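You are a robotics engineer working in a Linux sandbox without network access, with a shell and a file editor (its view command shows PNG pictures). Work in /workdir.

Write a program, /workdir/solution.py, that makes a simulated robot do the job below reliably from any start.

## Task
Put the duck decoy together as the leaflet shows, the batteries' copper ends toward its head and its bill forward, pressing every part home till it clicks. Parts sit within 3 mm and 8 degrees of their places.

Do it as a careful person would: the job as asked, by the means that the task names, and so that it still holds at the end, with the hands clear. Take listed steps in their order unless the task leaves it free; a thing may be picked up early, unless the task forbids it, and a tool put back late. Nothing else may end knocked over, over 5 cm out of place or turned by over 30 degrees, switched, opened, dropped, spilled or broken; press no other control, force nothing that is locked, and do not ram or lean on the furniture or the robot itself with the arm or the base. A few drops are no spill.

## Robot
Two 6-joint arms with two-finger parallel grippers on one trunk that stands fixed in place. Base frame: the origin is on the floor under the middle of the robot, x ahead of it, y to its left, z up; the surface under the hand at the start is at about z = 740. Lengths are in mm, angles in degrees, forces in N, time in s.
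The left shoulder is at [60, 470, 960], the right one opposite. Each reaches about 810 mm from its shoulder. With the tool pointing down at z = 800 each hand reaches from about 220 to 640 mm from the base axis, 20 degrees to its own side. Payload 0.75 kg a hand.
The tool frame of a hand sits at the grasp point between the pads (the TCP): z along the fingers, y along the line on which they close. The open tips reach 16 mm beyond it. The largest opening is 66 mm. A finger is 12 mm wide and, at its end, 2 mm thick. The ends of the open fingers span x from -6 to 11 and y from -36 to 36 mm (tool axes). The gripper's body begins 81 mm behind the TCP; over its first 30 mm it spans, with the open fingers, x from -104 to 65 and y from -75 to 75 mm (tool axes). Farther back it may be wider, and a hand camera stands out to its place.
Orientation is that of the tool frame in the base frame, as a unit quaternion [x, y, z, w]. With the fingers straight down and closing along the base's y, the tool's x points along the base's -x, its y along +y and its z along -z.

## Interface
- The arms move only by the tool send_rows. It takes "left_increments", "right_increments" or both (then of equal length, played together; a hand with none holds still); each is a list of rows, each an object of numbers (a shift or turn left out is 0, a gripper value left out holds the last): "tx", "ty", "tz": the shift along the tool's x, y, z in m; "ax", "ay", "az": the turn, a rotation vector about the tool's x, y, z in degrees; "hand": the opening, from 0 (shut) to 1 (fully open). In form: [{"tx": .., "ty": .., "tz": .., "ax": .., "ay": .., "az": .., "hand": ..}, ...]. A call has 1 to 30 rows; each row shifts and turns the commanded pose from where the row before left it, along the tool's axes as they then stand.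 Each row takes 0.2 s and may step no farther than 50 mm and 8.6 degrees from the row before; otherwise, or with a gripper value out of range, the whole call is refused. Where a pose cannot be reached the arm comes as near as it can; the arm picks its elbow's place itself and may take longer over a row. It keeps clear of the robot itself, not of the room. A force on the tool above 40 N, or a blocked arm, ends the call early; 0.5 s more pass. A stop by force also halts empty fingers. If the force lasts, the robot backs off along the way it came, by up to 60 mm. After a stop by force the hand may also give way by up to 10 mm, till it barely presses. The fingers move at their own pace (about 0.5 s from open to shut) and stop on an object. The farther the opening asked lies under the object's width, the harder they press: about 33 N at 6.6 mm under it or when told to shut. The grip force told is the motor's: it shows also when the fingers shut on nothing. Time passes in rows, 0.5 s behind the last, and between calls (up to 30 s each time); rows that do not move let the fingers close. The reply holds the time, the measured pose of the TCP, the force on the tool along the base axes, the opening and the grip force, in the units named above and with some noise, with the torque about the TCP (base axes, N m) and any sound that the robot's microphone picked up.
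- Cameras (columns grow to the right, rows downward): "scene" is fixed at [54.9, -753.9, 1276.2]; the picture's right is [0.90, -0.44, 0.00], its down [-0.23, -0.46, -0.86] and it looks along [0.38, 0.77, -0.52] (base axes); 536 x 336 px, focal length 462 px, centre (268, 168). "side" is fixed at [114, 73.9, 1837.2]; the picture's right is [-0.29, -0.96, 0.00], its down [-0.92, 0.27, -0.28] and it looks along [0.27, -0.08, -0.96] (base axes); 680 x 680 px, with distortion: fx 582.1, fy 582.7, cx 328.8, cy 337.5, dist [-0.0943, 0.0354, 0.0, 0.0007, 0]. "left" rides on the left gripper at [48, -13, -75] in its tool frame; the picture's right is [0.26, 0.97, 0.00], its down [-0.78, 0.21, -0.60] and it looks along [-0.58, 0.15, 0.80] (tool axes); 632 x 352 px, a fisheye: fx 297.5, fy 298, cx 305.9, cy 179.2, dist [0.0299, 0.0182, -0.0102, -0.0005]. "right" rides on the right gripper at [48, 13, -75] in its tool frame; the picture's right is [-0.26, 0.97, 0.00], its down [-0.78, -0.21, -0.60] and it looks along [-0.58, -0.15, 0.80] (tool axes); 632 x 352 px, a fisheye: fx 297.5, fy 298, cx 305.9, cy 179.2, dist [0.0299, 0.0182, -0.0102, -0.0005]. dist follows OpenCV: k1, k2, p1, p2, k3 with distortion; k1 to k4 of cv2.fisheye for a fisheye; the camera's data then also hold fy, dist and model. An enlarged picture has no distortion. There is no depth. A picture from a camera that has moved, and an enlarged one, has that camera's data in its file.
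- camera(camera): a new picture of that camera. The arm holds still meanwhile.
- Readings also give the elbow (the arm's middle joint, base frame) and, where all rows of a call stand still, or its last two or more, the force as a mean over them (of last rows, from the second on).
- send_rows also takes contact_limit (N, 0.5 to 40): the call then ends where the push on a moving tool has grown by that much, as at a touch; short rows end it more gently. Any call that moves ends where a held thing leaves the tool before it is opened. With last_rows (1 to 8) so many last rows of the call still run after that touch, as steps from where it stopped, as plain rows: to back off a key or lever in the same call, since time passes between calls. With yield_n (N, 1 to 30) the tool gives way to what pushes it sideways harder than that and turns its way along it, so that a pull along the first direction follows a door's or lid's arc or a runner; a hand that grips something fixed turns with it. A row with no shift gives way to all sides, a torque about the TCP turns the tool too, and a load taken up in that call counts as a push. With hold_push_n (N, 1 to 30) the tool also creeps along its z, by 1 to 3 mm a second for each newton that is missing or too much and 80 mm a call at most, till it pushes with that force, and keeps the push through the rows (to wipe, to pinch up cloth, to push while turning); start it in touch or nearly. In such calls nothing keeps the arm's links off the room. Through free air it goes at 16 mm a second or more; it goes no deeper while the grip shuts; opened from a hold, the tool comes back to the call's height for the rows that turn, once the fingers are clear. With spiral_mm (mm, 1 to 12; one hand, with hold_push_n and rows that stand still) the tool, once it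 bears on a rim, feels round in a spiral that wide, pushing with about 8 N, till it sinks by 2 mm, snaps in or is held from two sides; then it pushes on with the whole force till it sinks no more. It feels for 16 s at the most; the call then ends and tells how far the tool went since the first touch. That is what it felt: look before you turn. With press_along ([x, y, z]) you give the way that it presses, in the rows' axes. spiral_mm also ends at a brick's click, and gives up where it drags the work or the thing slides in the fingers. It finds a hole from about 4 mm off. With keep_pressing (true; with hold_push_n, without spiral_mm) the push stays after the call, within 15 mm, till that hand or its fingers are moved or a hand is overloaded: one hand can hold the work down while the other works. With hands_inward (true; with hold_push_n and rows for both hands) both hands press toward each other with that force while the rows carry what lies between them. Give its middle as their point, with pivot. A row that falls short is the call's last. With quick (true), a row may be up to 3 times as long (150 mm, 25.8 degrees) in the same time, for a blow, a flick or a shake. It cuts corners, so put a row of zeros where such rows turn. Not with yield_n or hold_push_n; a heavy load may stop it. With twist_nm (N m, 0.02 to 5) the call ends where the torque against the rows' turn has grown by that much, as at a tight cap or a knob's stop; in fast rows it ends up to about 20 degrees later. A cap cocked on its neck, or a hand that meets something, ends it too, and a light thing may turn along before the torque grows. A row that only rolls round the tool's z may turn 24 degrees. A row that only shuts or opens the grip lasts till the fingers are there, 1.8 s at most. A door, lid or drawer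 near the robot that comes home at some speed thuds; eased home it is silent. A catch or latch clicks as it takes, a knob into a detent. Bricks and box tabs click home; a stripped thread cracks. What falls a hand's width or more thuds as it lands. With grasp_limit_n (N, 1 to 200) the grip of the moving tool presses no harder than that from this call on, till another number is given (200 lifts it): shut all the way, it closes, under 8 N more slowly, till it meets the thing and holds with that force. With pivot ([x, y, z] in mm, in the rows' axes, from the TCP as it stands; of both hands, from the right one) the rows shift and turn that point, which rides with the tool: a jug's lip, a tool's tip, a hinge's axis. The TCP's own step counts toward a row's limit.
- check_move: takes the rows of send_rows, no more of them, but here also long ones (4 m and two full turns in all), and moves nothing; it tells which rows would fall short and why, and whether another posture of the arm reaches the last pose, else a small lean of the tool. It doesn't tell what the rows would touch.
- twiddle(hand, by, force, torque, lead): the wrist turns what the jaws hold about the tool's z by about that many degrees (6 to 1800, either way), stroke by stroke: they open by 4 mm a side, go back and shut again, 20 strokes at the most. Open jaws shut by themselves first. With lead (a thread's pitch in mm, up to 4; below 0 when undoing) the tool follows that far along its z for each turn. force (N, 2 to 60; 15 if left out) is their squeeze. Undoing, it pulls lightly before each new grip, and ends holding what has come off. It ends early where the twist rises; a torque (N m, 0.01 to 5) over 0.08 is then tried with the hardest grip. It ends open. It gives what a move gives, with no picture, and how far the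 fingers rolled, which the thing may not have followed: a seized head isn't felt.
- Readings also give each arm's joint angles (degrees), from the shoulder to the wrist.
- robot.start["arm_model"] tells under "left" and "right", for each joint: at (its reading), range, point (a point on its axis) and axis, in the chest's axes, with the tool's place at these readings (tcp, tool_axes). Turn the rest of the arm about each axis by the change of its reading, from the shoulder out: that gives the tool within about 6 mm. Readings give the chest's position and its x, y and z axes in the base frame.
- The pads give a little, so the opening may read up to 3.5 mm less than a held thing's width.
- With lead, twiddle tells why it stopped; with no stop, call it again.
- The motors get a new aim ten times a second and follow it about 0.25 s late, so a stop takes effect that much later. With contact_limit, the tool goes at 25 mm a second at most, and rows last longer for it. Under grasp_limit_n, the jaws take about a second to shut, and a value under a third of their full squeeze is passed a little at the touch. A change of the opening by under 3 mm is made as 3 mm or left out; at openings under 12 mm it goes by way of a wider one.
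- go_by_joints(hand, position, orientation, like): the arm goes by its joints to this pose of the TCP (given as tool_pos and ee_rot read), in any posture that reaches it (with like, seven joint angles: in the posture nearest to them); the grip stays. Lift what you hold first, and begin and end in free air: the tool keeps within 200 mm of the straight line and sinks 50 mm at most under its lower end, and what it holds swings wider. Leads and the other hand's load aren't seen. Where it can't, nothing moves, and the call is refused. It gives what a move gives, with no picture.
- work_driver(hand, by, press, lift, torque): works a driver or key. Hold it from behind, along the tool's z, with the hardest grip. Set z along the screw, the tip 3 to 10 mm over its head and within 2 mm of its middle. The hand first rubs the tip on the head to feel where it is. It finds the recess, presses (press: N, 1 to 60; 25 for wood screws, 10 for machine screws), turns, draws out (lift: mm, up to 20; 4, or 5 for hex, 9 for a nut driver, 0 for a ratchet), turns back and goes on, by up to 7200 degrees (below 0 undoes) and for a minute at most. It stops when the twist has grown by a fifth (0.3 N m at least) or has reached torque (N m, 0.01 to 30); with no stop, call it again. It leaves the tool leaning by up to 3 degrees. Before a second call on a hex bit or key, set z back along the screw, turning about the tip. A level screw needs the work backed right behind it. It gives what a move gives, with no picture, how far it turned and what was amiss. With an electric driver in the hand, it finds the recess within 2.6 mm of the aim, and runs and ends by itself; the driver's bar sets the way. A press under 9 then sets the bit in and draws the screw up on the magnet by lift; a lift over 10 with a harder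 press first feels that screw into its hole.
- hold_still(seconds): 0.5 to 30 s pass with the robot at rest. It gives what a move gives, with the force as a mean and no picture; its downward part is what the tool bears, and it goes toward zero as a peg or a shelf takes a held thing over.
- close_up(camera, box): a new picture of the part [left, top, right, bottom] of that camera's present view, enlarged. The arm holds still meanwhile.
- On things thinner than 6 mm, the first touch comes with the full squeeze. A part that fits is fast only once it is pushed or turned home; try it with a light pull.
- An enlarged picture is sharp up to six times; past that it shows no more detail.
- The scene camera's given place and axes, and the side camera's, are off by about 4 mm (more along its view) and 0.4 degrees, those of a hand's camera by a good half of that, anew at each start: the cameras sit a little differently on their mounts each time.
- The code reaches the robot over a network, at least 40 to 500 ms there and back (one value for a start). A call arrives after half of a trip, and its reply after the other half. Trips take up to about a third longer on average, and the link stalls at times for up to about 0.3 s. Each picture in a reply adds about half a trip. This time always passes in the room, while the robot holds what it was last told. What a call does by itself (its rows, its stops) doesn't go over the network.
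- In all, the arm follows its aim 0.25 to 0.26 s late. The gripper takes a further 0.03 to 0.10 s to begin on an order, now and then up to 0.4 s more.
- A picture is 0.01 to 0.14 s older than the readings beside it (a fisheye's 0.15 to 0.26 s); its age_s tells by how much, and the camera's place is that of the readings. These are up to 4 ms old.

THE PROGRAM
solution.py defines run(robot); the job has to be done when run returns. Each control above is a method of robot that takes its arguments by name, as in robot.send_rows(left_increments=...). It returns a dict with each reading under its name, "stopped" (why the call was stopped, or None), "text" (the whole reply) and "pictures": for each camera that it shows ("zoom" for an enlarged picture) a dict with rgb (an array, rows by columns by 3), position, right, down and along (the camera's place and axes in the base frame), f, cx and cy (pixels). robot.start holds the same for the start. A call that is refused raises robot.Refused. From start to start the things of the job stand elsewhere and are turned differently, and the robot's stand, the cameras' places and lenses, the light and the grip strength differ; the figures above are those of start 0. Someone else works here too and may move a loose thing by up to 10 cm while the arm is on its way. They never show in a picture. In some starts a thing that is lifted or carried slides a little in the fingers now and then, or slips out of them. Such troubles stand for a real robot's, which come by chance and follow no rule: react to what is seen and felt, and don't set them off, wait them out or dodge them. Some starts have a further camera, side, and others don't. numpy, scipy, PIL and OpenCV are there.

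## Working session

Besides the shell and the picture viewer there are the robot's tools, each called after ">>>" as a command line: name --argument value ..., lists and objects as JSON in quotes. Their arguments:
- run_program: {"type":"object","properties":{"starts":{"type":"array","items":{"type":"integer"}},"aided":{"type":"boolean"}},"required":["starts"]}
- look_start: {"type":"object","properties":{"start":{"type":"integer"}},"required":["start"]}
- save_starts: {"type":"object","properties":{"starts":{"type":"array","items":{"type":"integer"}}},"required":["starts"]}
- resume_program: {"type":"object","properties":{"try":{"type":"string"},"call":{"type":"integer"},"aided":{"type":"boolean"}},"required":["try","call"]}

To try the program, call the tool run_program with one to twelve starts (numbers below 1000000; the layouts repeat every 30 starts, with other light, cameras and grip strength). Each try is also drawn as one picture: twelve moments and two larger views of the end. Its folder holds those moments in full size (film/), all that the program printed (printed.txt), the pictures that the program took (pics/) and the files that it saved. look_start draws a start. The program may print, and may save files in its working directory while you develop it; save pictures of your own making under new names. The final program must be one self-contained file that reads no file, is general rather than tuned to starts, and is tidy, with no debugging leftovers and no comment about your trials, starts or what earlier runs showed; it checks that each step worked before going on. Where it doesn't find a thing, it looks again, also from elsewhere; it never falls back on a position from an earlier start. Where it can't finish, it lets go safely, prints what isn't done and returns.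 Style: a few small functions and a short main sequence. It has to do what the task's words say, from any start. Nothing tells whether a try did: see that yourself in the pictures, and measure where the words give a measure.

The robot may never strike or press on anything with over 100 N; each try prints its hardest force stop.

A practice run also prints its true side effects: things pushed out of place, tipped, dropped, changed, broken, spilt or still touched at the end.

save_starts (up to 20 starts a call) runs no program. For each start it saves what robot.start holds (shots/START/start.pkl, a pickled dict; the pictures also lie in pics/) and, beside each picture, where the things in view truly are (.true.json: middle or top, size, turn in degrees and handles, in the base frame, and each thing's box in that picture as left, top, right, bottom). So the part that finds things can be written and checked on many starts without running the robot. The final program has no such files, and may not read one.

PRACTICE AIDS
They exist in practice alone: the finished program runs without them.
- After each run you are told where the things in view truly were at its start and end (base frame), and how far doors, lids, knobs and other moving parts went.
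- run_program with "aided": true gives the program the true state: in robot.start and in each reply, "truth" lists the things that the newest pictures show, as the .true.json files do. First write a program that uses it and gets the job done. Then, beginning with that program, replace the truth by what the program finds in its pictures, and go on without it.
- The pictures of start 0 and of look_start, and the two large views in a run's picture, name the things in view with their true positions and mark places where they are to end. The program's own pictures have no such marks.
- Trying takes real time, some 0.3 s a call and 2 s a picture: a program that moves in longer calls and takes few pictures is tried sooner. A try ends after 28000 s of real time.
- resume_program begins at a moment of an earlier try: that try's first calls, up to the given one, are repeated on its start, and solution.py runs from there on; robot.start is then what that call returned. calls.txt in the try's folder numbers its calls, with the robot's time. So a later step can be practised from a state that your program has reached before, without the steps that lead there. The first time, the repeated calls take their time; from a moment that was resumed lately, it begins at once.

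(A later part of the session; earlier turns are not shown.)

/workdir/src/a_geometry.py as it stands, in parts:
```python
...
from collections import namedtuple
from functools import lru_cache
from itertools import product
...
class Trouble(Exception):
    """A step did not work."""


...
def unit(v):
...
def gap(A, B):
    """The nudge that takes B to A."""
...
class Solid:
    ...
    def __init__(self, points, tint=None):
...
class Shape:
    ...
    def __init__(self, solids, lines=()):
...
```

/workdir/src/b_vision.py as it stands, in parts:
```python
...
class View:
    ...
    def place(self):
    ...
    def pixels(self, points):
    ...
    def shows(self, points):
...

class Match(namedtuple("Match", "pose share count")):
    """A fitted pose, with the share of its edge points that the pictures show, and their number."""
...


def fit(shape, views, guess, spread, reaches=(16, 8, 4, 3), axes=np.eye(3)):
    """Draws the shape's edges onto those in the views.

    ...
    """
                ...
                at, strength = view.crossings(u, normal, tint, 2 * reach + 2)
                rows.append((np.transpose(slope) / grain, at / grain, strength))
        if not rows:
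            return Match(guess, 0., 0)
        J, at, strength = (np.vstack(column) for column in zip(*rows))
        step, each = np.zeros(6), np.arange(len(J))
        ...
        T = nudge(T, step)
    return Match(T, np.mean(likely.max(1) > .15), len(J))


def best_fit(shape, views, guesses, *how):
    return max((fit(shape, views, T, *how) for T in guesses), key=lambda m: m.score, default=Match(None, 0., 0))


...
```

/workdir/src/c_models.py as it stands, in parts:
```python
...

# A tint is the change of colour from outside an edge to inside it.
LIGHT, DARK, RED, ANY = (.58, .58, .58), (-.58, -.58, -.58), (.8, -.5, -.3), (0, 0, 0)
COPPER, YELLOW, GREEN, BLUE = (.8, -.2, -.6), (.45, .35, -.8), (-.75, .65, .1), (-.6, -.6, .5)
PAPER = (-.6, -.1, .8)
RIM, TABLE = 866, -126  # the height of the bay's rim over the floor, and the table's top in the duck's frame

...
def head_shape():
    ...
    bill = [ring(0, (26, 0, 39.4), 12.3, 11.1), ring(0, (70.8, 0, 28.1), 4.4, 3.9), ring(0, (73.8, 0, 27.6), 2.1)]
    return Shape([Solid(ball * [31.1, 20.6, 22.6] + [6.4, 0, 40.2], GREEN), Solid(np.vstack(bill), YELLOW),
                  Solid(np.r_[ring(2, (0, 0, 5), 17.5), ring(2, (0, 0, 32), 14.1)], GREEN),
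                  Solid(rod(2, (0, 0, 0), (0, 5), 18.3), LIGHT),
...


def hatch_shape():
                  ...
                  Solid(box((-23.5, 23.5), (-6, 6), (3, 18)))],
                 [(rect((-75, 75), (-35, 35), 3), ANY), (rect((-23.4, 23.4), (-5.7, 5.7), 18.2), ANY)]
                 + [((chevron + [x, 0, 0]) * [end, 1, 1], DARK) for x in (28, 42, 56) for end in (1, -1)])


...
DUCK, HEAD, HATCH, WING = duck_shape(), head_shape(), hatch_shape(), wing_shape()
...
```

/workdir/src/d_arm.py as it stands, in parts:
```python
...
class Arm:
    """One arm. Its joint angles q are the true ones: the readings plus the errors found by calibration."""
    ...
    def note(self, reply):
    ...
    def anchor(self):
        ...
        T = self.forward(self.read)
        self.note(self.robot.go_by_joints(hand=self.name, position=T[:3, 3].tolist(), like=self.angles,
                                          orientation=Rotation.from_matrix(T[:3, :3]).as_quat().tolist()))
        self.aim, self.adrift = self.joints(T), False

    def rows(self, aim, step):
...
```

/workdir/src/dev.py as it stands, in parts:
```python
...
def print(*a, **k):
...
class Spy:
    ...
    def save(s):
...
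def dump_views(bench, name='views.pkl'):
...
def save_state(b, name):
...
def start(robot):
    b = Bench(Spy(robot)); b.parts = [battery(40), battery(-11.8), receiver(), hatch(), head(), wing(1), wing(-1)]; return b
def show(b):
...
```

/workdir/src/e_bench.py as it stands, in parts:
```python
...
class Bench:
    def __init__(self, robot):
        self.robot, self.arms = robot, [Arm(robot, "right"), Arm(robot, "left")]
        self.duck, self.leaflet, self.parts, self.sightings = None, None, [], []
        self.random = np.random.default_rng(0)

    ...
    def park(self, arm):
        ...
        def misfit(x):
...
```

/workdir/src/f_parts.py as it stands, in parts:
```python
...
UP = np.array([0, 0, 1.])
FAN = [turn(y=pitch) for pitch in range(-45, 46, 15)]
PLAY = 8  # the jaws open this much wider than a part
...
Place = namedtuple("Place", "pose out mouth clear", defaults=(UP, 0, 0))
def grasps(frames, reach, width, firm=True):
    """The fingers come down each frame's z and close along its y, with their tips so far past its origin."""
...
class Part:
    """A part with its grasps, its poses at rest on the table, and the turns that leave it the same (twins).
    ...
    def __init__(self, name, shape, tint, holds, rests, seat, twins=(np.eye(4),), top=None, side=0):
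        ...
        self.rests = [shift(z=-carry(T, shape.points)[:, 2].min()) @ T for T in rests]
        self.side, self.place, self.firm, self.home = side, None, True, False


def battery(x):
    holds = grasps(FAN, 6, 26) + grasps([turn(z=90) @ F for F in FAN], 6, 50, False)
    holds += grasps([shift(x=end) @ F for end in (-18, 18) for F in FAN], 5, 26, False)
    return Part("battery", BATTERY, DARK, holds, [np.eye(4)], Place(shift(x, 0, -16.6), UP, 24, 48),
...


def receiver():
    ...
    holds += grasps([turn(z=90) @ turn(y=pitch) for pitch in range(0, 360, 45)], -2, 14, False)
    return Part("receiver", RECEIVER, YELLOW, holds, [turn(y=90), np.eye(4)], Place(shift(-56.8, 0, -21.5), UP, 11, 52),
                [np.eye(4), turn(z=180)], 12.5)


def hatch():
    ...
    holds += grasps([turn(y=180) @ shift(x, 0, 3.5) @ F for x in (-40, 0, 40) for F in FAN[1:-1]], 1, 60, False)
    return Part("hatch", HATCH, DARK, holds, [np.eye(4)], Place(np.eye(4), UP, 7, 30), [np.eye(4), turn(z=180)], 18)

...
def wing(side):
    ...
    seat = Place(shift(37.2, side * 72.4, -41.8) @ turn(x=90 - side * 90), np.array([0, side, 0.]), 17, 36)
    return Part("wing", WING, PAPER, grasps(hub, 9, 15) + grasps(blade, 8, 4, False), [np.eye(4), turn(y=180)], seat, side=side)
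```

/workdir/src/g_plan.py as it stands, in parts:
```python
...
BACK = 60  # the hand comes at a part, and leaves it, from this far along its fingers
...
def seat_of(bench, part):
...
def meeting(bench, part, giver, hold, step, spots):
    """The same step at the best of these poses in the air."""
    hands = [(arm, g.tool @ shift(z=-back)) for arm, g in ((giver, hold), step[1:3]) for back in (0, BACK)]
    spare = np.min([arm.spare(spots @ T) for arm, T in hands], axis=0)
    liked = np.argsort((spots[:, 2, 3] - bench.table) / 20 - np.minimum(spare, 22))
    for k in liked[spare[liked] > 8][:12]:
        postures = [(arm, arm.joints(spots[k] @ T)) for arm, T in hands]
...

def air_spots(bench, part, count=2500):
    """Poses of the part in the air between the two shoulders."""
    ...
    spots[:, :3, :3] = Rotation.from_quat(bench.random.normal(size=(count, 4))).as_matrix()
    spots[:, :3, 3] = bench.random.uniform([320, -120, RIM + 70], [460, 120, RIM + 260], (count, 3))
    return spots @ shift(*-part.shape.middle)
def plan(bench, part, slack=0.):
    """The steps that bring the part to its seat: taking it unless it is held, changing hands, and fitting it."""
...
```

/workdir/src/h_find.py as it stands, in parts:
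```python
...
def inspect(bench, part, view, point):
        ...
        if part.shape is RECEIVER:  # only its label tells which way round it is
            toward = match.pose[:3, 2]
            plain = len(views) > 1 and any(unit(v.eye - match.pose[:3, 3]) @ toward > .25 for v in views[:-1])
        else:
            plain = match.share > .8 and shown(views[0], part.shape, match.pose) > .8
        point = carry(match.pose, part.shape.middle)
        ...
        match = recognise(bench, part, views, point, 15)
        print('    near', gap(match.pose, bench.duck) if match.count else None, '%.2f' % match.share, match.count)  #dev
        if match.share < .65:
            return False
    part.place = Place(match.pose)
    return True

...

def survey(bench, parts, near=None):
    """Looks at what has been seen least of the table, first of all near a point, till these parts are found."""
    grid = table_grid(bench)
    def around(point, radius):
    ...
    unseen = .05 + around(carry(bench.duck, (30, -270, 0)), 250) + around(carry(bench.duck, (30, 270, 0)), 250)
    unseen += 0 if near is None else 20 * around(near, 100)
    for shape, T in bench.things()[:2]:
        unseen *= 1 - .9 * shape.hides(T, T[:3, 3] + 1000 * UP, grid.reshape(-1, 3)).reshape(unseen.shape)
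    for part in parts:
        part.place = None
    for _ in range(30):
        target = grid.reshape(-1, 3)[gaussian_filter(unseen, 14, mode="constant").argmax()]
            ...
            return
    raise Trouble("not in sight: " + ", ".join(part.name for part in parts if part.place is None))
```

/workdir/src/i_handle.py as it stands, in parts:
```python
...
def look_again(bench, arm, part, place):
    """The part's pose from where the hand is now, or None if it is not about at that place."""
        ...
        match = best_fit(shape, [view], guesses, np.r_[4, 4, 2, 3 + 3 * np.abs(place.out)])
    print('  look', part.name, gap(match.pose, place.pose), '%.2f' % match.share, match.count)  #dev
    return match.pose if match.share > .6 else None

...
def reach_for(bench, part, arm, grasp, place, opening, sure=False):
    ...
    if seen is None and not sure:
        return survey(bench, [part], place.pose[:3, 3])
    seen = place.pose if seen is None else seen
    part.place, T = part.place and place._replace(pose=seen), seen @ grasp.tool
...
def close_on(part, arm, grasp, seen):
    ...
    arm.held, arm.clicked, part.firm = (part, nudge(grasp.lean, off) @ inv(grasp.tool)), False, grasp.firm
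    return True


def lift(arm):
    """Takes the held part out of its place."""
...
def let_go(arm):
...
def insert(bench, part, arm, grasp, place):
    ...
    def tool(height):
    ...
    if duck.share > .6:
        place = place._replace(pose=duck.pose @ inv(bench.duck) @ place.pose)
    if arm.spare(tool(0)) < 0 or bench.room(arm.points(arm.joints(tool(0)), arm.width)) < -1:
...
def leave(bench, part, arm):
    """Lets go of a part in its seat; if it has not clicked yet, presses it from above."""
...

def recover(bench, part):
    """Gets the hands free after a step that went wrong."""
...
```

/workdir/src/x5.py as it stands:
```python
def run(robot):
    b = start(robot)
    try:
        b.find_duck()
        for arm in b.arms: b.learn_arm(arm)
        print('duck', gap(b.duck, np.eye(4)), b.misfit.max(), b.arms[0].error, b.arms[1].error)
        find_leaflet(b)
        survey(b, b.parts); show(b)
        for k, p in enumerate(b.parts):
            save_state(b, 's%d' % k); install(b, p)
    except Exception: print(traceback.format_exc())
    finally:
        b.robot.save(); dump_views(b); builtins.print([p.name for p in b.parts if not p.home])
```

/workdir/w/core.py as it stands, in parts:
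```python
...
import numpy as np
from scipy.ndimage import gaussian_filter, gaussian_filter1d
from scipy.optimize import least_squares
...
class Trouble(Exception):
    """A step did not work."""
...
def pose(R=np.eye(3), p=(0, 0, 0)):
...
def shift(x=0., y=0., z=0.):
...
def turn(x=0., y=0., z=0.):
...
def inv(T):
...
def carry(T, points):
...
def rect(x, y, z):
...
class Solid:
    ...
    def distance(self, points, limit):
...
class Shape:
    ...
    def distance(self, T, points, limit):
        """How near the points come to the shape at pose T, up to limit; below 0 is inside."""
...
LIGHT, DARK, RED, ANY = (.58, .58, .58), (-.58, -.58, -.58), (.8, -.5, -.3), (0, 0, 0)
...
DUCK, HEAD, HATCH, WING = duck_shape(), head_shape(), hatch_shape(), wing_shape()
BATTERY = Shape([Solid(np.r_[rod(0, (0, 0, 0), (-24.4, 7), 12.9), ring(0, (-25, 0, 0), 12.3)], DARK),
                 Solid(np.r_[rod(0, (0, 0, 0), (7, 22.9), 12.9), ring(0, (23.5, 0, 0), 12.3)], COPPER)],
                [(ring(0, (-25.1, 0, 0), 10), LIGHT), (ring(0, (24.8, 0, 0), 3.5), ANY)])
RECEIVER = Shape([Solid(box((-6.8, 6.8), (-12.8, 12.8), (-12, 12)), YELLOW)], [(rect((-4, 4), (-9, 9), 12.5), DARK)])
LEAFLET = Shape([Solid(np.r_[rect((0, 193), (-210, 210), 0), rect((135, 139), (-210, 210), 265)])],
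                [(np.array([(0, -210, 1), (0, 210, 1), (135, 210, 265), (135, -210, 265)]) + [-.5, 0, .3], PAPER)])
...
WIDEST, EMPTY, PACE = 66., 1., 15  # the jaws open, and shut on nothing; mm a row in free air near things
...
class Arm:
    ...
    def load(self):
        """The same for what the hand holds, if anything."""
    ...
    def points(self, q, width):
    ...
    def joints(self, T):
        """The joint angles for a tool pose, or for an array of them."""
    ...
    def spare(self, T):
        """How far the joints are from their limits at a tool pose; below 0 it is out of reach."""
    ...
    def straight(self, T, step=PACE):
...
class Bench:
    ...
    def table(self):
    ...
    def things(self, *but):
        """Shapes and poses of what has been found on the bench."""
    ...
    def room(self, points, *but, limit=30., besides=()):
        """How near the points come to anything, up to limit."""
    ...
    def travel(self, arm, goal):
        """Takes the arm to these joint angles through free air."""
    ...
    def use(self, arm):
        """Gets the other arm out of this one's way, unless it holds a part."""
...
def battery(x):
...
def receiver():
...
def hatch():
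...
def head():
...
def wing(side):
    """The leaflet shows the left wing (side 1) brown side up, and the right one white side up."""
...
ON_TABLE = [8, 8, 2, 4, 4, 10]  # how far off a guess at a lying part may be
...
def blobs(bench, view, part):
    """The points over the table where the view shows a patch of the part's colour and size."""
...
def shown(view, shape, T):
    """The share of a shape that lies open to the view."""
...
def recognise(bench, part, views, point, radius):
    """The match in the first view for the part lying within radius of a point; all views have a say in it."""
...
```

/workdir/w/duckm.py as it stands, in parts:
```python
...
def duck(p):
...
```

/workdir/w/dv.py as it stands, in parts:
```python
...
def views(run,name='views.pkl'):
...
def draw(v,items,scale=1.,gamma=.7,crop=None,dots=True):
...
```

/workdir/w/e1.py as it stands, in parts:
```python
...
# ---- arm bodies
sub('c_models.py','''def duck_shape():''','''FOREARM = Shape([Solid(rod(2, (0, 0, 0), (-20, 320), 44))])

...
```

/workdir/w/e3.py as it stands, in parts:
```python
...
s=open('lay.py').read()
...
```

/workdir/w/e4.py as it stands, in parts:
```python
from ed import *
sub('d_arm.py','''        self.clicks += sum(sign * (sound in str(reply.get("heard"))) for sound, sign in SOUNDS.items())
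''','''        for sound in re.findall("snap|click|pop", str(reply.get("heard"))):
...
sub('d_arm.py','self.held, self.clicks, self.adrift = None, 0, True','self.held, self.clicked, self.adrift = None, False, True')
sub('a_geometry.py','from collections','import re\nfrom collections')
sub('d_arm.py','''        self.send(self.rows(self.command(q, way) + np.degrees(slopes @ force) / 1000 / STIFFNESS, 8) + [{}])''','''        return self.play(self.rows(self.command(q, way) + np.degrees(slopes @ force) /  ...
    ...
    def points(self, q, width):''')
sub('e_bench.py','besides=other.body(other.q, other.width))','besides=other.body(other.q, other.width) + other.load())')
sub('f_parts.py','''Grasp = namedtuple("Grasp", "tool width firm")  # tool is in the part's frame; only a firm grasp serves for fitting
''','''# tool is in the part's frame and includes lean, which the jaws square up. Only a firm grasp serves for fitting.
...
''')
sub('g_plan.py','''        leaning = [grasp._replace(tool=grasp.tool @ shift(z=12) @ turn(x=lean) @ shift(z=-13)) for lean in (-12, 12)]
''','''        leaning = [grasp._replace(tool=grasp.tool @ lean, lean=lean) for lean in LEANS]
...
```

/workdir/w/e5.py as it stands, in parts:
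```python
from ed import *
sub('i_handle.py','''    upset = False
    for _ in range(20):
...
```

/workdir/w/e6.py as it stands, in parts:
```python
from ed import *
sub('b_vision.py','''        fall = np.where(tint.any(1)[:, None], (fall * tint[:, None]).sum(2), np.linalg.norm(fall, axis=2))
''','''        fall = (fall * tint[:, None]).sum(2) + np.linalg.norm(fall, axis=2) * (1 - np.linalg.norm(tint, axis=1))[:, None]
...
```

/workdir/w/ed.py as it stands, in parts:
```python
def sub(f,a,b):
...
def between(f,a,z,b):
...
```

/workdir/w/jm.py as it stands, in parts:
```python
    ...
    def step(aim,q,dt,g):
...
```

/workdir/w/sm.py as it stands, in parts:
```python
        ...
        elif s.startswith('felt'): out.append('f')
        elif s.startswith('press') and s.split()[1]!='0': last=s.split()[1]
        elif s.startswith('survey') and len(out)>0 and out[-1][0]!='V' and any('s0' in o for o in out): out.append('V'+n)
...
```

```bash
cd /workdir/w; cat > e7.py <<'E'
from ed import *
sub('c_models.py','''PAPER = (-.6, -.1, .8)
''','''PAPER, GLOSSY_GREEN = (-.6, -.1, .8), (-.45, .39, .06)
''')
sub('c_models.py','''# A tint is the change of colour from outside an edge to inside it.''','''# A tint is the change of colour from outside an edge to inside it; the shorter it is, the more any change counts.''')
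sub('c_models.py','[6.4, 0, 40.2], GREEN)','[6.4, 0, 40.2], GLOSSY_GREEN)')
sub('c_models.py','14.1)], GREEN)','14.1)], GLOSSY_GREEN)')
sub('c_models.py','''(rect((-23.4, 23.4), (-5.7, 5.7), 18.2), ANY)]''','''(rect((-23.4, 23.4), (-5.7, 5.7), 18.2), ANY),
                  (rect((-70, 70), (-30, 30), -7), ANY)]''')
sub('f_parts.py','''[shift(x=end) @ F for end in (-18, 18) for F in FAN], 5, 26, False)''','''[shift(x=18 * end) @ turn(y=pitch * end) for end in (1, -1) for pitch in range(-45, 91, 15)], 5, 26, False)''')
sub('f_parts.py','''holds, [turn(y=90), np.eye(4)], Place(shift(-56.8, 0, -21.5), UP, 11, 52),
                [np.eye(4), turn(z=180)], 12.5)''','''holds, [turn(y=90), turn(), turn(x=90), turn(x=180)],
                Place(shift(-56.8, 0, -21.5), UP, 11, 52), [np.eye(4), turn(z=180)], 12.5)''')
sub('f_parts.py','''holds, [np.eye(4)], Place(np.eye(4), UP, 7, 30), [np.eye(4), turn(z=180)], 18)''','''holds, [turn(), turn(x=153), turn(x=180)], Place(np.eye(4), UP, 7, 30),
                [np.eye(4), turn(z=180)], 18)''')
sub('f_parts.py','''    return Part("wing", WING, PAPER, grasps(hub, 9, 15) + grasps(blade, 8, 4, False), [np.eye(4), turn(y=180)], seat, side=side)''','''    holds = grasps(hub, 9, 15) + grasps([F for F in hub if abs(F[2, 2]) > .9], 5, 15) + grasps(blade, 8, 4, False)
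    return Part("wing", WING, PAPER, holds, [turn(), turn(y=180)], seat, side=side)''')
sub('f_parts.py','''self.side, self.place, self.firm, self.home = side, None, True, False''','''self.side, self.place, self.lost_at, self.firm, self.home = side, None, None, True, False''')
sub('g_plan.py','''    liked = np.argsort((spots[:, 2, 3] - bench.table) / 20 - np.minimum(spare, 22))
''','''    _, aside, height = carry(inv(bench.duck) @ spots[0] @ inv(spots[0]), spots[:, :3] @ np.r_[part.shape.middle, 1]).T
    liked = np.argsort(height / 20 - np.minimum(abs(aside), 150) / 15 - np.minimum(spare, 22))
'''.replace("inv(bench.duck) @ spots[0] @ inv(spots[0])","inv(bench.duck)"))
sub('g_plan.py','''[320, -120, RIM + 70], [460, 120, RIM + 260]''','''[340, -180, RIM + 10], [480, 180, RIM + 240]''')
sub('g_plan.py','count=2500','count=4000')
sub('g_plan.py','"""The same step at the best of these poses in the air."""','"""The same step at the best of these poses in the air: easy to reach, low, and not over the duck."""')
sub('h_find.py','''    part.place = Place(match.pose)
    return True''','''    skin = carry(match.pose, part.shape.skin())
    if all(shape.distance(T, skin, 0) > -8 for shape, T in bench.things()):
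        part.place = Place(match.pose)
    return bool(part.place)''')
sub('h_find.py','''def survey(bench, parts, near=None):
    """Looks at what has been seen least of the table, first of all near a point, till these parts are found."""''','''def survey(bench, parts):
    """Looks at what has been seen least of the table, first where one was lost; tells whether these parts are found."""''')
sub('h_find.py','''    unseen += 0 if near is None else 20 * around(near, 100)
''','''    unseen += sum(20 * around(part.lost_at, 100) for part in parts if part.lost_at is not None)
''')
sub('h_find.py','''    for part in parts:
        part.place = None
''','')
between('h_find.py','''            return
    raise Trouble("not in sight: "''',None,'''            return True
    return False
''')
sub('i_handle.py','''        return survey(bench, [part], place.pose[:3, 3])
''','''        part.place, part.lost_at = None, place.pose[:3, 3]
        return None
''')
between('i_handle.py','''def recover(bench, part):''',None,'''def set_down(bench, arm):
    """Lays what the hand holds on a free part of the table."""
    part, grip = arm.held
    skin = carry(grip, part.shape.skin())
    for x, y, yaw, heading, slant in bench.random.uniform([-130, -380, 0, 0, 0], [90, 380, 360, 360, 90], (3000, 5)):
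        T = bench.duck @ shift(x, y) @ turn(z=heading) @ turn(y=180 - slant) @ turn(z=yaw)
        T = shift(z=bench.table + 2 - carry(T, skin)[:, 2].min()) @ T
        above = shift(z=BACK) @ T
        if (arm.spare(np.array([T, above, T @ shift(z=-BACK)])).min() > 5 and carry(T @ grip, part.shape.middle)[2] < bench.table + 26
                and bench.room(np.r_[carry(shift(z=15) @ T, skin), arm.points(arm.joints(T), arm.width + PLAY) + 13 * UP]) > 14):
            bench.travel(bench.use(arm), arm.joints(above))
            arm.straight(T, 9)
            break
    lose(arm)


def lose(arm):
    """Opens the hand; where its part lies then has to be seen."""
    arm.held[0].place, arm.held[0].lost_at = None, arm.tool[:3, 3]
    let_go(arm)


def recover(bench, part):
    """Gets the hands free after a step that went wrong."""
    for arm in bench.arms:
        if arm.held and arm.width < EMPTY:
            lose(arm)
        elif arm.held and arm.clicked:
            leave(bench, part, arm)
        elif arm.held:
            lift(arm)


def advance(bench, part):
    """Does the next step of the way to the part's seat; tells whether there was one."""
    holder = next((arm for arm in bench.arms if arm.held), None)
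    steps = (holder or part.place or survey(bench, [part])) and (plan(bench, part) or plan(bench, part, 1))
    if steps:
        print(part.name, '%.0f' % bench.cost, 'held' * bool(holder), ' '.join('%s%d%s' % (s.arm.name[0].upper(), s.grasp.width, np.round(s.place.pose @ s.grasp.tool, 1)[:3, 2]) for s in steps), steps[0].place.pose[:3, 3])  #dev
        action = insert if len(steps) == 1 else hand_over if holder else take
        action(bench, part, *steps[0][1:])
    elif holder:
        set_down(bench, holder)
    return bool(steps or holder)


def install(bench, part):
    for _ in range(24):
        try:
            recover(bench, part)
            if not part.home and not advance(bench, part):
                break
        except Trouble as trouble:
            print(trouble)
        if part.home:
            look_again(bench, next(arm for arm in bench.arms if arm.q[0] > -25), part, seat_of(bench, part))  #dev
            return
    raise Trouble(f"the {part.name} cannot be " + ("fitted" if part.place or not part.lost_at is None else "found"))
''')
E
python3 e7.py; cd ../src; ./build.sh x5.py; cd ../w; grep -n "" ../runs/025_start2/dev.txt | sed -n '/held thing/,$p' | head -30 | cut -c1-150
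```

```text
142:195       ** None stopped in row 13 (left hand): the held thing left the tool; the comma []
143:195 the left arm was stopped: stopped in row 13 (left hand): the held thing left the tool; the commanded pose is now the measured one
144:200   survey [24.9 97.8] left
145:202   survey [ 27.2 -90.3] left
146:204   survey [112.5  53. ] left
147:206   survey [ 31.4 -62.3] left
148:209   survey [  12.9 -342.1] right
149:212   survey [-49.  322.5] left
150:215   survey [-52.3 -29.5] right
151:218   survey [-86.4 178.8] left
152:220   survey [84.6 61.2] left
153:222   survey [139.5 376.7] left
154:226   survey [ -98.  -221.1] right
155:229   survey [ 145.8 -243.3] right
156:232   survey [-102.   218.9] left
157:235   survey [-101.8 -197.1] right
158:238   survey [60.3 33.4] left
159:242   survey [ 149.9 -227.4] right
160:246   survey [-105.3  295. ] left
161:248   survey [188.3  32.3] left
162:250   survey [-102.5  162.9] left
163:253   survey [-105.7 -185. ] right
164:255   survey [ 154.  -219.4] right
165:258   survey [217.8 196. ] left
166:260   survey [-105.3  295. ] left
167:260   survey [-27.9   6.3] None
168:263   survey [ 320.3 -401. ] right
169:266   survey [339.2 346.9] left
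170:268   survey [ 91.9 429.2] left
171:270   survey [207.5 -51.9] left
```

```bash
cd /workdir/w; cat > t15.py <<'E'
from dv import *
from mont import mont
import sys
run,k=sys.argv[1],int(sys.argv[2]);V,duck=views(run);b=Bench(R);b.duck=duck
b.parts=[battery(40),battery(-11.8),receiver(),hatch(),head(),wing(1),wing(-1)]
D=pickle.load(open(f'/workdir/runs/{run}/s{k}.pkl','rb'));b.leaflet=D['leaflet']
for p,d in zip(b.parts,D['parts']): p.place=d['place'] and Place(*d['place'][:4])
p=b.parts[k];p.place=None;ims=[]
for n in map(int,sys.argv[3:]):
    v=min(V,key=lambda v:abs(v.n-n));v.covers=b.things();items=[]
    for pt in blobs(b,v,p):
        m=recognise(b,p,[v],pt,10+p.shape.radius/2)
        if m.count:
            print(v.n,pt-duck[:3,3],'%.2f'%m.share,m.count,'%.2f'%shown(v,p.shape,m.pose),m.pose[:3,2],m.pose[:3,3])
            if m.share>.6: items.append((p.shape,m.pose))
    ims.append(draw(v,items,scale=660/v.rgb.shape[1]))
mont(ims,'a.png',2)
E
python3 t15.py 025_start2 3 200 204 212 218
```

```text
200 [  70.4   261.36 -112.  ] 0.84 166 1.00 [ 0.17  0.43 -0.89] [548.47 332.65 763.05]
200 [  -3.25   82.03 -112.  ] 0.71 65 0.18 [ 0.01  0.46 -0.89] [432.62 120.41 758.71]
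200 [-171.31   75.58 -112.  ] 0.75 108 0.52 [ 0.37 -0.01 -0.93] [243.34 210.76 758.77]
200 [ 173.88  204.41 -112.  ] 0.91 162 1.00 [ 0.3   0.36 -0.88] [564.34 329.45 758.45]
200 [ 230.43  263.9  -112.  ] 0.66 53 0.30 [ 0.09 -0.04 -0.99] [683.2  335.68 758.35]
204 [  82.4   261.25 -112.  ] 0.84 68 0.61 [ 0.21  0.46 -0.86] [534.06 341.82 757.04]
204 [ 130.98 -111.21 -112.  ] 0.56 125 0.74 [ 0.42  0.11 -0.9 ] [588.35  27.43 758.5 ]
204 [  76.64   69.3  -112.  ] 0.85 61 0.12 [-0.02  0.02 -1.  ] [456.01 112.03 758.1 ]
204 [  -7.28   78.07 -112.  ] 0.82 44 0.08 [ 0.    0.46 -0.89] [436.89 118.33 758.85]
204 [-111.21   87.02 -112.  ] 0.75 80 0.62 [-0.25 -0.   -0.97] [359.39 184.53 758.81]
212 [  78.51  273.29 -112.  ] 0.78 95 0.91 [ 0.17  0.46 -0.87] [557.24 331.02 757.99]
212 [ 181.99  216.34 -112.  ] 0.83 86 0.79 [ 0.03 -0.07 -1.  ] [552.91 325.86 758.22]
212 [-198.47  167.83 -112.  ] 0.86 122 0.66 [ 0.26 -0.03 -0.97] [205.08 277.32 758.62]
212 [ 294.21  239.31 -112.  ] 0.72 43 0.22 [ 0.01  0.49 -0.87] [694.33 291.56 759.04]
212 [-196.15  419.82 -112.  ] 0.86 97 0.25 [ 0.34  0.02 -0.94] [208.04 489.11 758.32]
218 [ -27.5    54.25 -112.  ] 0.86 21 0.19 [-0.01 -0.45 -0.89] [439.98 115.03 758.73]
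218 [  74.4   261.33 -112.  ] 0.91 106 0.90 [ 0.14  0.5  -0.85] [557.35 332.61 758.11]
218 [-199.09   99.83 -112.  ] 0.87 143 0.96 [ 0.49 -0.03 -0.87] [205.59 232.26 758.44]
218 [ 106.18 -198.98 -112.  ] 0.64 22 0.22 [-0. -0. -1.] [580.23 -93.57 757.96]
218 [-173.44  279.6  -112.  ] 0.96 133 0.69 [ 0.47  0.02 -0.88] [206.37 370.85 757.21]
```

View /workdir/w/a.png

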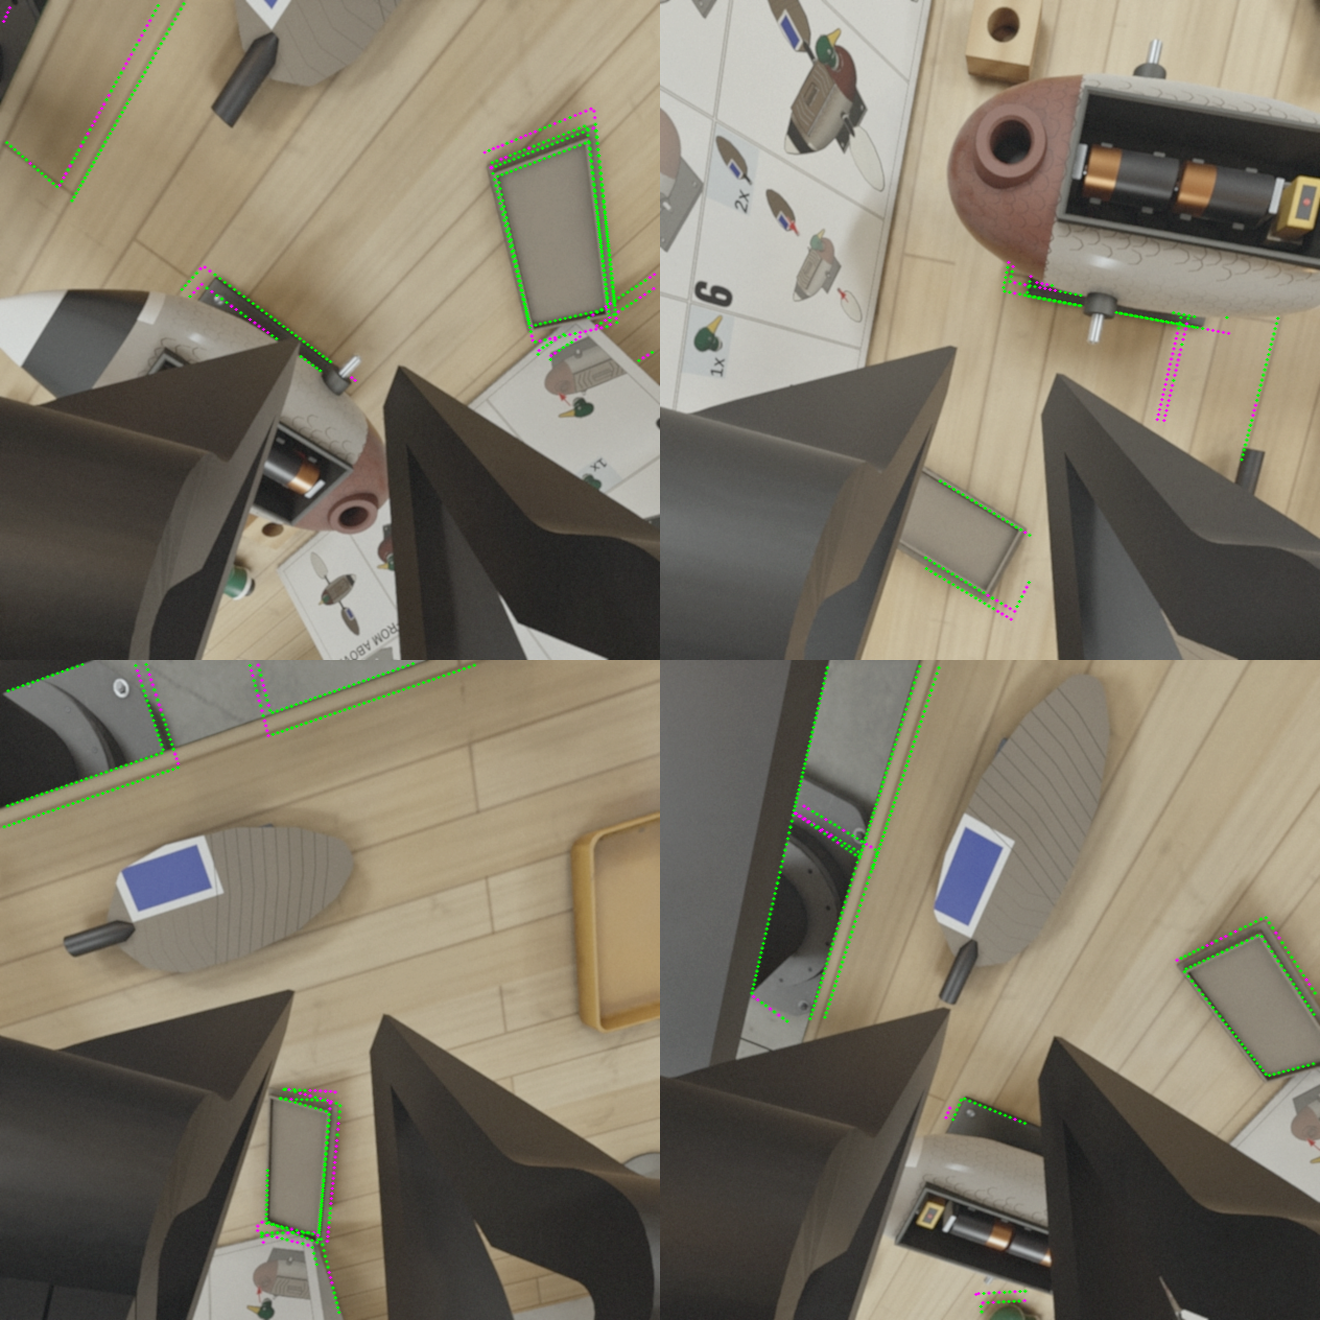

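```bash
cd /workdir/w; python3 - <<'E'
from dv import *
from mont import mont
V,duck=views('025_start2');ims=[]
P=np.array([557,331,758.])
c=[]
for v in V:
    if v.n>=200 and v.shows(P[None]+[[0,0,0],[60,-25,0],[-60,25,0]]).all(): c.append((np.linalg.norm(v.eye-P),v))
for d,v in sorted(c,key=lambda x:x[0])[:6]:
    u=v.pixels(P).astype(int);r=int(v.f*95/d);im=cv2.copyMakeBorder(v.rgb[:,:,::-1],300,300,300,300,0)[u[1]+300-r:u[1]+300+r,u[0]+300-r:u[0]+300+r]
    ims.append(cv2.resize(im,(420,420),interpolation=cv2.INTER_CUBIC));print(v.n,d)
mont(ims,'a.png',3)
E
```

```text
258 373.60063663766965
220 389.42322694960063
222 407.1494625244054
212 427.63047724332006
200 453.11942916170494
268 459.1153364107707
```

View /workdir/w/a.png

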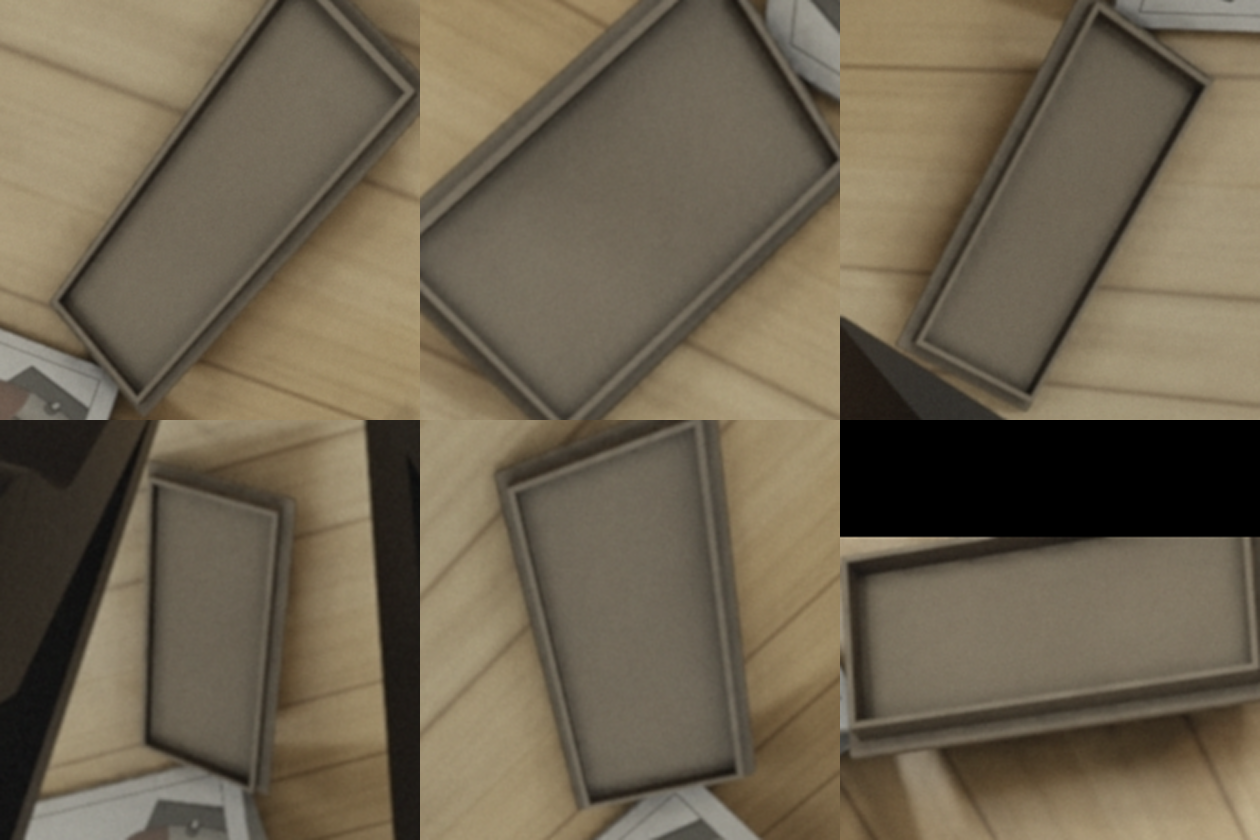

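```bash
cd /workdir/w; cat > e8.py <<'E'
from ed import *
sub('c_models.py','''(rect((-70, 70), (-30, 30), -7), ANY)]''','''(rect((-70, 70), (-30, 30), -7), ANY), (rect((-68, 68), (-28, 28), -7), DARK)]''')
between('b_vision.py','''class Match(''','''def fit(''','''class Match(namedtuple("Match", "pose share least count", defaults=(0., 0., 0))):
    """A fitted pose, the share of its edge points that show (least: in the worst direction), and their number."""
    score = property(lambda self: (self.share - .5) * self.count)


''')
sub('b_vision.py','at / grain, strength))','at / grain, strength, normal))')
sub('b_vision.py','return Match(guess, 0., 0)','return Match(guess)')
sub('b_vision.py','J, at, strength = (','J, at, strength, normal = (')
sub('b_vision.py','''    return Match(T, np.mean(likely.max(1) > .15), len(J))''','''    met = likely.max(1) > .15
    shares = eigvalsh(normal[met].T @ normal[met], normal.T @ normal + np.eye(2))
    return Match(T, met.mean(), shares[0], len(J))''')
sub('b_vision.py','default=Match(None, 0., 0)','default=Match(None)')
sub('h_find.py','default=Match(None, 0., 0)','default=Match(None)')
sub('a_geometry.py','from scipy.ndimage','from scipy.linalg import eigvalsh\nfrom scipy.ndimage')
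E
python3 e8.py; (cd ../src; ./build.sh x5.py); sed -i "s/'%.2f'%m.share,m.count/'%.2f %.2f'%(m.share,m.least),m.count/" t15.py; python3 t15.py 025_start2 3 200 204 212 218 220 222 258 268 | awk '{print}' | grep -E " 0\.[7-9][0-9] 0\.| 1.00 "; cat > t16.py <<'E'
from dv import *
import core,collections
out=collections.defaultdict(list)
for run in sorted(glob.glob('/workdir/runs/026_start*')):
    run=run.split('/')[-1];V,duck=views(run);D=pickle.load(open(f'/workdir/runs/{run}/s0.pkl','rb'));n0=D['n']
    for d,k in zip(D['parts'],'BATTERY BATTERY RECEIVER HATCH HEAD WING WING'.split()):
        T=d['place'][0];S=getattr(core,k)
        for v in V:
            v.covers=[(DUCK,duck),(LEAFLET,D['leaflet'])]
            if v.n<=n0 and k in v.fits and shown(v,S,T)>.8 and np.linalg.norm((v.camera@v.fits[k][0])[:3,3]-T[:3,3])<8:
                m=fit(S,[v],v.camera@v.fits[k][0],ON_TABLE);out[k].append((m.share,m.least))
for k,x in out.items(): x=np.array(x);print(k,len(x),np.sort(x[:,0])[:4],np.sort(x[:,1])[:6])
E
python3 t16.py
```

```text
200 [  70.4   261.36 -112.  ] 0.82 0.58 268 1.00 [ 0.26  0.38 -0.89] [550.29 332.58 762.03]
200 [  -3.25   82.03 -112.  ] 0.85 0.39 72 0.21 [-0.01 -0.47 -0.88] [439.33 117.84 758.66]
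200 [ 173.88  204.41 -112.  ] 0.92 0.90 253 1.00 [ 0.18  0.44 -0.88] [559.7  332.37 756.48]
204 [  82.4   261.25 -112.  ] 0.78 0.38 116 0.60 [ 0.18  0.42 -0.89] [532.2  340.94 758.35]
204 [  76.64   69.3  -112.  ] 0.72 0.63 82 0.19 [ 0.01 -0.47 -0.88] [461.43 117.22 758.42]
204 [  -7.28   78.07 -112.  ] 0.74 0.00 72 0.42 [ 0.45  0.   -0.89] [432.6  159.96 758.75]
204 [-111.21   87.02 -112.  ] 0.88 0.01 121 0.64 [ 0.4  -0.01 -0.92] [349.21 191.62 758.89]
212 [  78.51  273.29 -112.  ] 0.98 0.92 149 0.90 [ 0.17  0.45 -0.88] [557.23 330.17 758.26]
212 [ 181.99  216.34 -112.  ] 0.75 0.68 159 0.93 [ 0.16  0.42 -0.89] [558.3  331.76 758.47]
212 [ 294.21  239.31 -112.  ] 0.72 0.65 39 0.09 [ 0.03  0.44 -0.9 ] [704.13 282.3  758.81]
218 [ -27.5    54.25 -112.  ] 0.70 0.62 60 0.27 [ 0.01  0.01 -1.  ] [422.16 127.91 757.98]
218 [  74.4   261.33 -112.  ] 0.94 0.92 179 0.90 [ 0.18  0.46 -0.87] [558.56 330.55 758.9 ]
218 [-199.09   99.83 -112.  ] 0.73 0.53 233 0.96 [ 0.48 -0.04 -0.88] [205.36 232.23 758.25]
220 [  74.37  257.33 -112.  ] 0.99 0.95 289 0.94 [ 0.15  0.45 -0.88] [555.91 328.75 762.48]
220 [ 182.03  220.34 -112.  ] 0.99 0.96 289 0.94 [ 0.15  0.45 -0.88] [555.91 328.75 762.47]
220 [  80.68   73.26 -112.  ] 0.73 0.34 200 0.86 [-0.47 -0.   -0.88] [499.45 213.17 759.42]
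222 [ 177.96  212.38 -112.  ] 0.84 0.74 263 0.97 [ 0.15  0.45 -0.88] [555.7  330.59 756.88]
222 [  98.44  265.11 -112.  ] 0.84 0.79 266 0.97 [ 0.19  0.45 -0.87] [556.09 330.59 759.34]
258 [  78.44  265.29 -112.  ] 0.66 0.50 333 1.00 [ 0.16  0.45 -0.88] [550.64 334.16 760.1 ]
258 [ 177.96  212.38 -112.  ] 0.73 0.63 334 1.00 [ 0.21  0.43 -0.88] [552.62 332.74 763.08]
258 [ 378.39  258.54 -112.  ] 0.78 0.40 51 0.50 [-0.11  0.01 -0.99] [753.71 342.78 757.66]
BATTERY 16 [0.85 0.88 0.88 0.89] [0.7  0.77 0.78 0.79 0.83 0.84]
RECEIVER 36 [0.82 0.85 0.85 0.86] [0.73 0.75 0.76 0.76 0.76 0.78]
HATCH 12 [0.96 0.97 0.98 0.98] [0.9  0.91 0.93 0.97 0.97 0.98]
HEAD 13 [0.87 0.9  0.9  0.93] [0.73 0.85 0.86 0.87 0.89 0.92]
WING 24 [0.95 0.96 0.97 0.97] [0.89 0.9  0.9  0.91 0.91 0.91]
```

```bash
cd /workdir/w; cat > e9.py <<'E'
from ed import *
sub('h_find.py','''            toward = match.pose[:3, 2]
            plain = len(views) > 1 and any(unit(v.eye - match.pose[:3, 3]) @ toward > .25 for v in views[:-1])
''','''            toward = unit((match.pose[:3, 2] + bench.random.normal(0, .1, 3)) * [1, 1, 0])
            plain = any(unit(v.eye - match.pose[:3, 3]) @ match.pose[:3, 2] > .25 for v in views[:-1])
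''')
sub('h_find.py','plain = match.share > .8 and shown','plain = match.least > .75 and shown')
sub('h_find.py','''    if all(shape.distance(T, skin, 0) > -8 for''','''    if match.least > .6 and all(shape.distance(T, skin, 0) > -8 for''')
sub('h_find.py','''        if match.share < .65:''','''        if match.share < .65 or match.least < .4 and shown(near, part.shape, match.pose) > .8:''')
sub('h_find.py',"""'%.2f' % match.share, match.count)  #dev
    for _""","""'%.2f %.2f' % match[1:3], match.count)  #dev
    for _""")
sub('h_find.py',"""else None, '%.2f' % match.share, match.count)""","""else None, '%.2f %.2f' % match[1:3], match.count)""")
sub('d_arm.py','''        self.note(self.robot.go_by_joints(hand=self.name, position=T[:3, 3].tolist(), like=self.angles,
                                          orientation=Rotation.from_matrix(T[:3, :3]).as_quat().tolist()))
        self.aim, self.adrift = self.joints(T), False
''','''        with suppress(self.robot.Refused):
            self.note(self.robot.go_by_joints(hand=self.name, position=T[:3, 3].tolist(), like=self.angles,
                                              orientation=Rotation.from_matrix(T[:3, :3]).as_quat().tolist()))
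            self.aim, self.adrift = self.joints(T), False
''')
sub('a_geometry.py','from functools','from contextlib import suppress\nfrom functools')
sub('e_bench.py','''    def __init__(self, robot):
        self.robot, self.arms = robot, [Arm(robot, "right"), Arm(robot, "left")]
        self.duck, self.leaflet, self.parts, self.sightings = None, None, [], []
''','''    def __init__(self, robot, parts):
        self.robot, self.arms = robot, [Arm(robot, "right"), Arm(robot, "left")]
        self.duck, self.leaflet, self.parts, self.sightings = None, None, parts, []
''')
between('i_handle.py','''def advance(bench, part):''',None,'''def advance(bench, part):
    """Does the next step on the part's way to its seat."""
    holder = next((arm for arm in bench.arms if arm.held), None)
    if not (holder or part.place or survey(bench, [part])):
        raise GiveUp(f"the {part.name} is not in sight")
    steps = plan(bench, part) or plan(bench, part, 1)
    if steps:
        print(part.name, '%.0f' % bench.cost, 'held' * bool(holder), ' '.join('%s%d%s' % (s.arm.name[0].upper(), s.grasp.width, np.round(s.place.pose @ s.grasp.tool, 1)[:3, 2]) for s in steps), steps[0].place.pose[:3, 3])  #dev
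        action = insert if len(steps) == 1 else hand_over if holder else take
        action(bench, part, *steps[0][1:])
    elif holder:
        set_down(bench, holder)
    else:
        raise GiveUp(f"no hand can take the {part.name} from where it lies")


def install(bench, part):
    save_state(bench, 's%d' % bench.parts.index(part))  #dev
    for _ in range(24):
        attempt(bench, recover, bench, part)
        if part.home:
            look_again(bench, next(arm for arm in bench.arms if arm.q[0] > -25), part, seat_of(bench, part))  #dev
            return
        attempt(bench, advance, bench, part)
    raise GiveUp(f"the {part.name} does not go home")
''')
sub('a_geometry.py','''    """A step did not work."""
''','''    """A step did not work, and may be tried again."""


class GiveUp(Exception):
    """The job cannot go on."""
''')
sub('dev.py','''    b = Bench(Spy(robot)); b.parts = [battery(40), battery(-11.8), receiver(), hatch(), head(), wing(1), wing(-1)]; return b''','''    return Bench(Spy(robot), all_parts())''')
E
python3 e9.py
cat > ../src/j_main.py <<'E'


# ---------------------------------------------------------------- the job

def attempt(bench, step, *args, tries=1):
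    """Runs a step till it gets through without trouble; tells whether it did."""
    for _ in range(tries):
        try:
            step(*args)
            return True
        except (Trouble, bench.robot.Refused) as trouble:
            print(trouble)
    return False


def get_bearings(bench):
    """Finds the duck, learns the arms' errors on it, and finds the leaflet and the parts."""
    if not attempt(bench, bench.find_duck, tries=3):
        raise GiveUp("the duck's body is not found")
    for arm in bench.arms:
        if not attempt(bench, bench.learn_arm, arm, tries=3):
            raise GiveUp(f"the {arm.name} arm cannot be calibrated")
    print('duck', gap(bench.duck, np.eye(4)), bench.misfit.max(), bench.arms[0].error, bench.arms[1].error)  #dev
    attempt(bench, find_leaflet, bench, tries=3)
    attempt(bench, survey, bench, bench.parts, tries=3)
    show(bench)  #dev


def clear_hands(bench):
    for arm in bench.arms:
        if arm.held:
            lift(arm)
            set_down(bench, arm)
    for arm in bench.arms:
        bench.park(arm)


def all_parts():
    """In the leaflet's order."""
    return [battery(40), battery(-11.8), receiver(), hatch(), head(), wing(1), wing(-1)]


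def run(robot):
    bench = Bench(robot, all_parts())
    BENCH[:] = [bench]  #dev
    try:
        get_bearings(bench)
        for part in bench.parts:
            install(bench, part)
    except GiveUp as reason:
        print(reason)
    attempt(bench, clear_hands, bench, tries=3)
    missing = [part.name for part in bench.parts if not part.home]
    print("Not fitted: " + ", ".join(missing) if missing else "The decoy is put together.")
E
cat > ../src/x5.py <<'E'
BENCH = []
_run = run
def run(robot):
    try: _run(Spy(robot))
    except Exception: print(traceback.format_exc()); builtins.print('CRASH')
    finally:
        b = BENCH[0]; b.robot.save(); dump_views(b); builtins.print([p.name for p in b.parts if not p.home])
E
cd ../src; sed -i 's/\[a-i\]_/[a-j]_/' build.sh; ./build.sh x5.py; sed -i 's/Bench(R)/Bench(R,[])/' ../w/lay.py ../w/t15.py; cd ../w; python3 lay.py 0 9
python3 - <<'E'
s=open('sm.py').read()
s=s.replace("""elif re.match(r'(battery|receiver|hatch|head|wing) \\d',t): out.append('P')""","""elif re.match(r'(battery|receiver|hatch|head|wing) \\d',t): out.append('I' if len(re.findall(r'[LR]\\d+\\[',t))==1 else ('H' if 'held' in t else 'T')+re.findall(r'[LR]\\d+',t)[0])
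        elif s.startswith('poke'): out.append('poke')
        elif s.startswith('width') and not -4<float(s.split()[1])-float(s.split()[2])<2: out.append('w%s/%s@%s'%(*s.split()[1:3],n))
        elif s.startswith('Trace'): out.append('CRASH'+n)""").replace("s.split()[1]!='0'","'.' not in s.split()[1]")
open('sm.py','w').write(s)
E
python3 sm.py 027
```

```text
0 batt 10 R26/0 1s           batt 10 R26/0 1s           rece 24 L25R26/8400 8s     hatc 2 L47/0 1s            head 16 R17L41/195 1s      wing 2 L15/0 1s            wing 29 R15L4R15/356 1s    
9 batt 20 R50L26/204 2s      batt 21 R50L26/68 1s       rece 79 L25R26L14R14L26/13560 13shatc 2 L47/0 1s            head 15 R17L41/195 1s      wing 2 L15/0 1s            wing 29 R15L4R15/11926 4s  
027_start1  | s0:63 TR50 HL26 I snap>  | s1:96 TR50 HL26 I snap>8  | s2:133 TL26 HR25 HL26 I snap>8 f  | s3:183 TL47 I snap>14  | s4:206 TR35 TR35 HL41 I poke snap>14  | s5:256 TL15 I snap>14  | s6:278 TR15 HL4 HR15 HR15 I snap>8  | calls 336 real 706 s robot 828.2
027_start4  | s0:58 TR26 I snap>  | s1:82 TR26 I snap>8  | s2:103 TL25 HR26 I f poke snap>8  | s3:151 TL47 I f poke snap>20  | s4:190 TR17 TR17 w12.5/17@202 HL35 I poke snap>20  | s5:251 TL15 I snap>14  | s6:276 TR15 HL4 HR15 I f snap>14  | calls 326 real 587 s robot 720.7
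```

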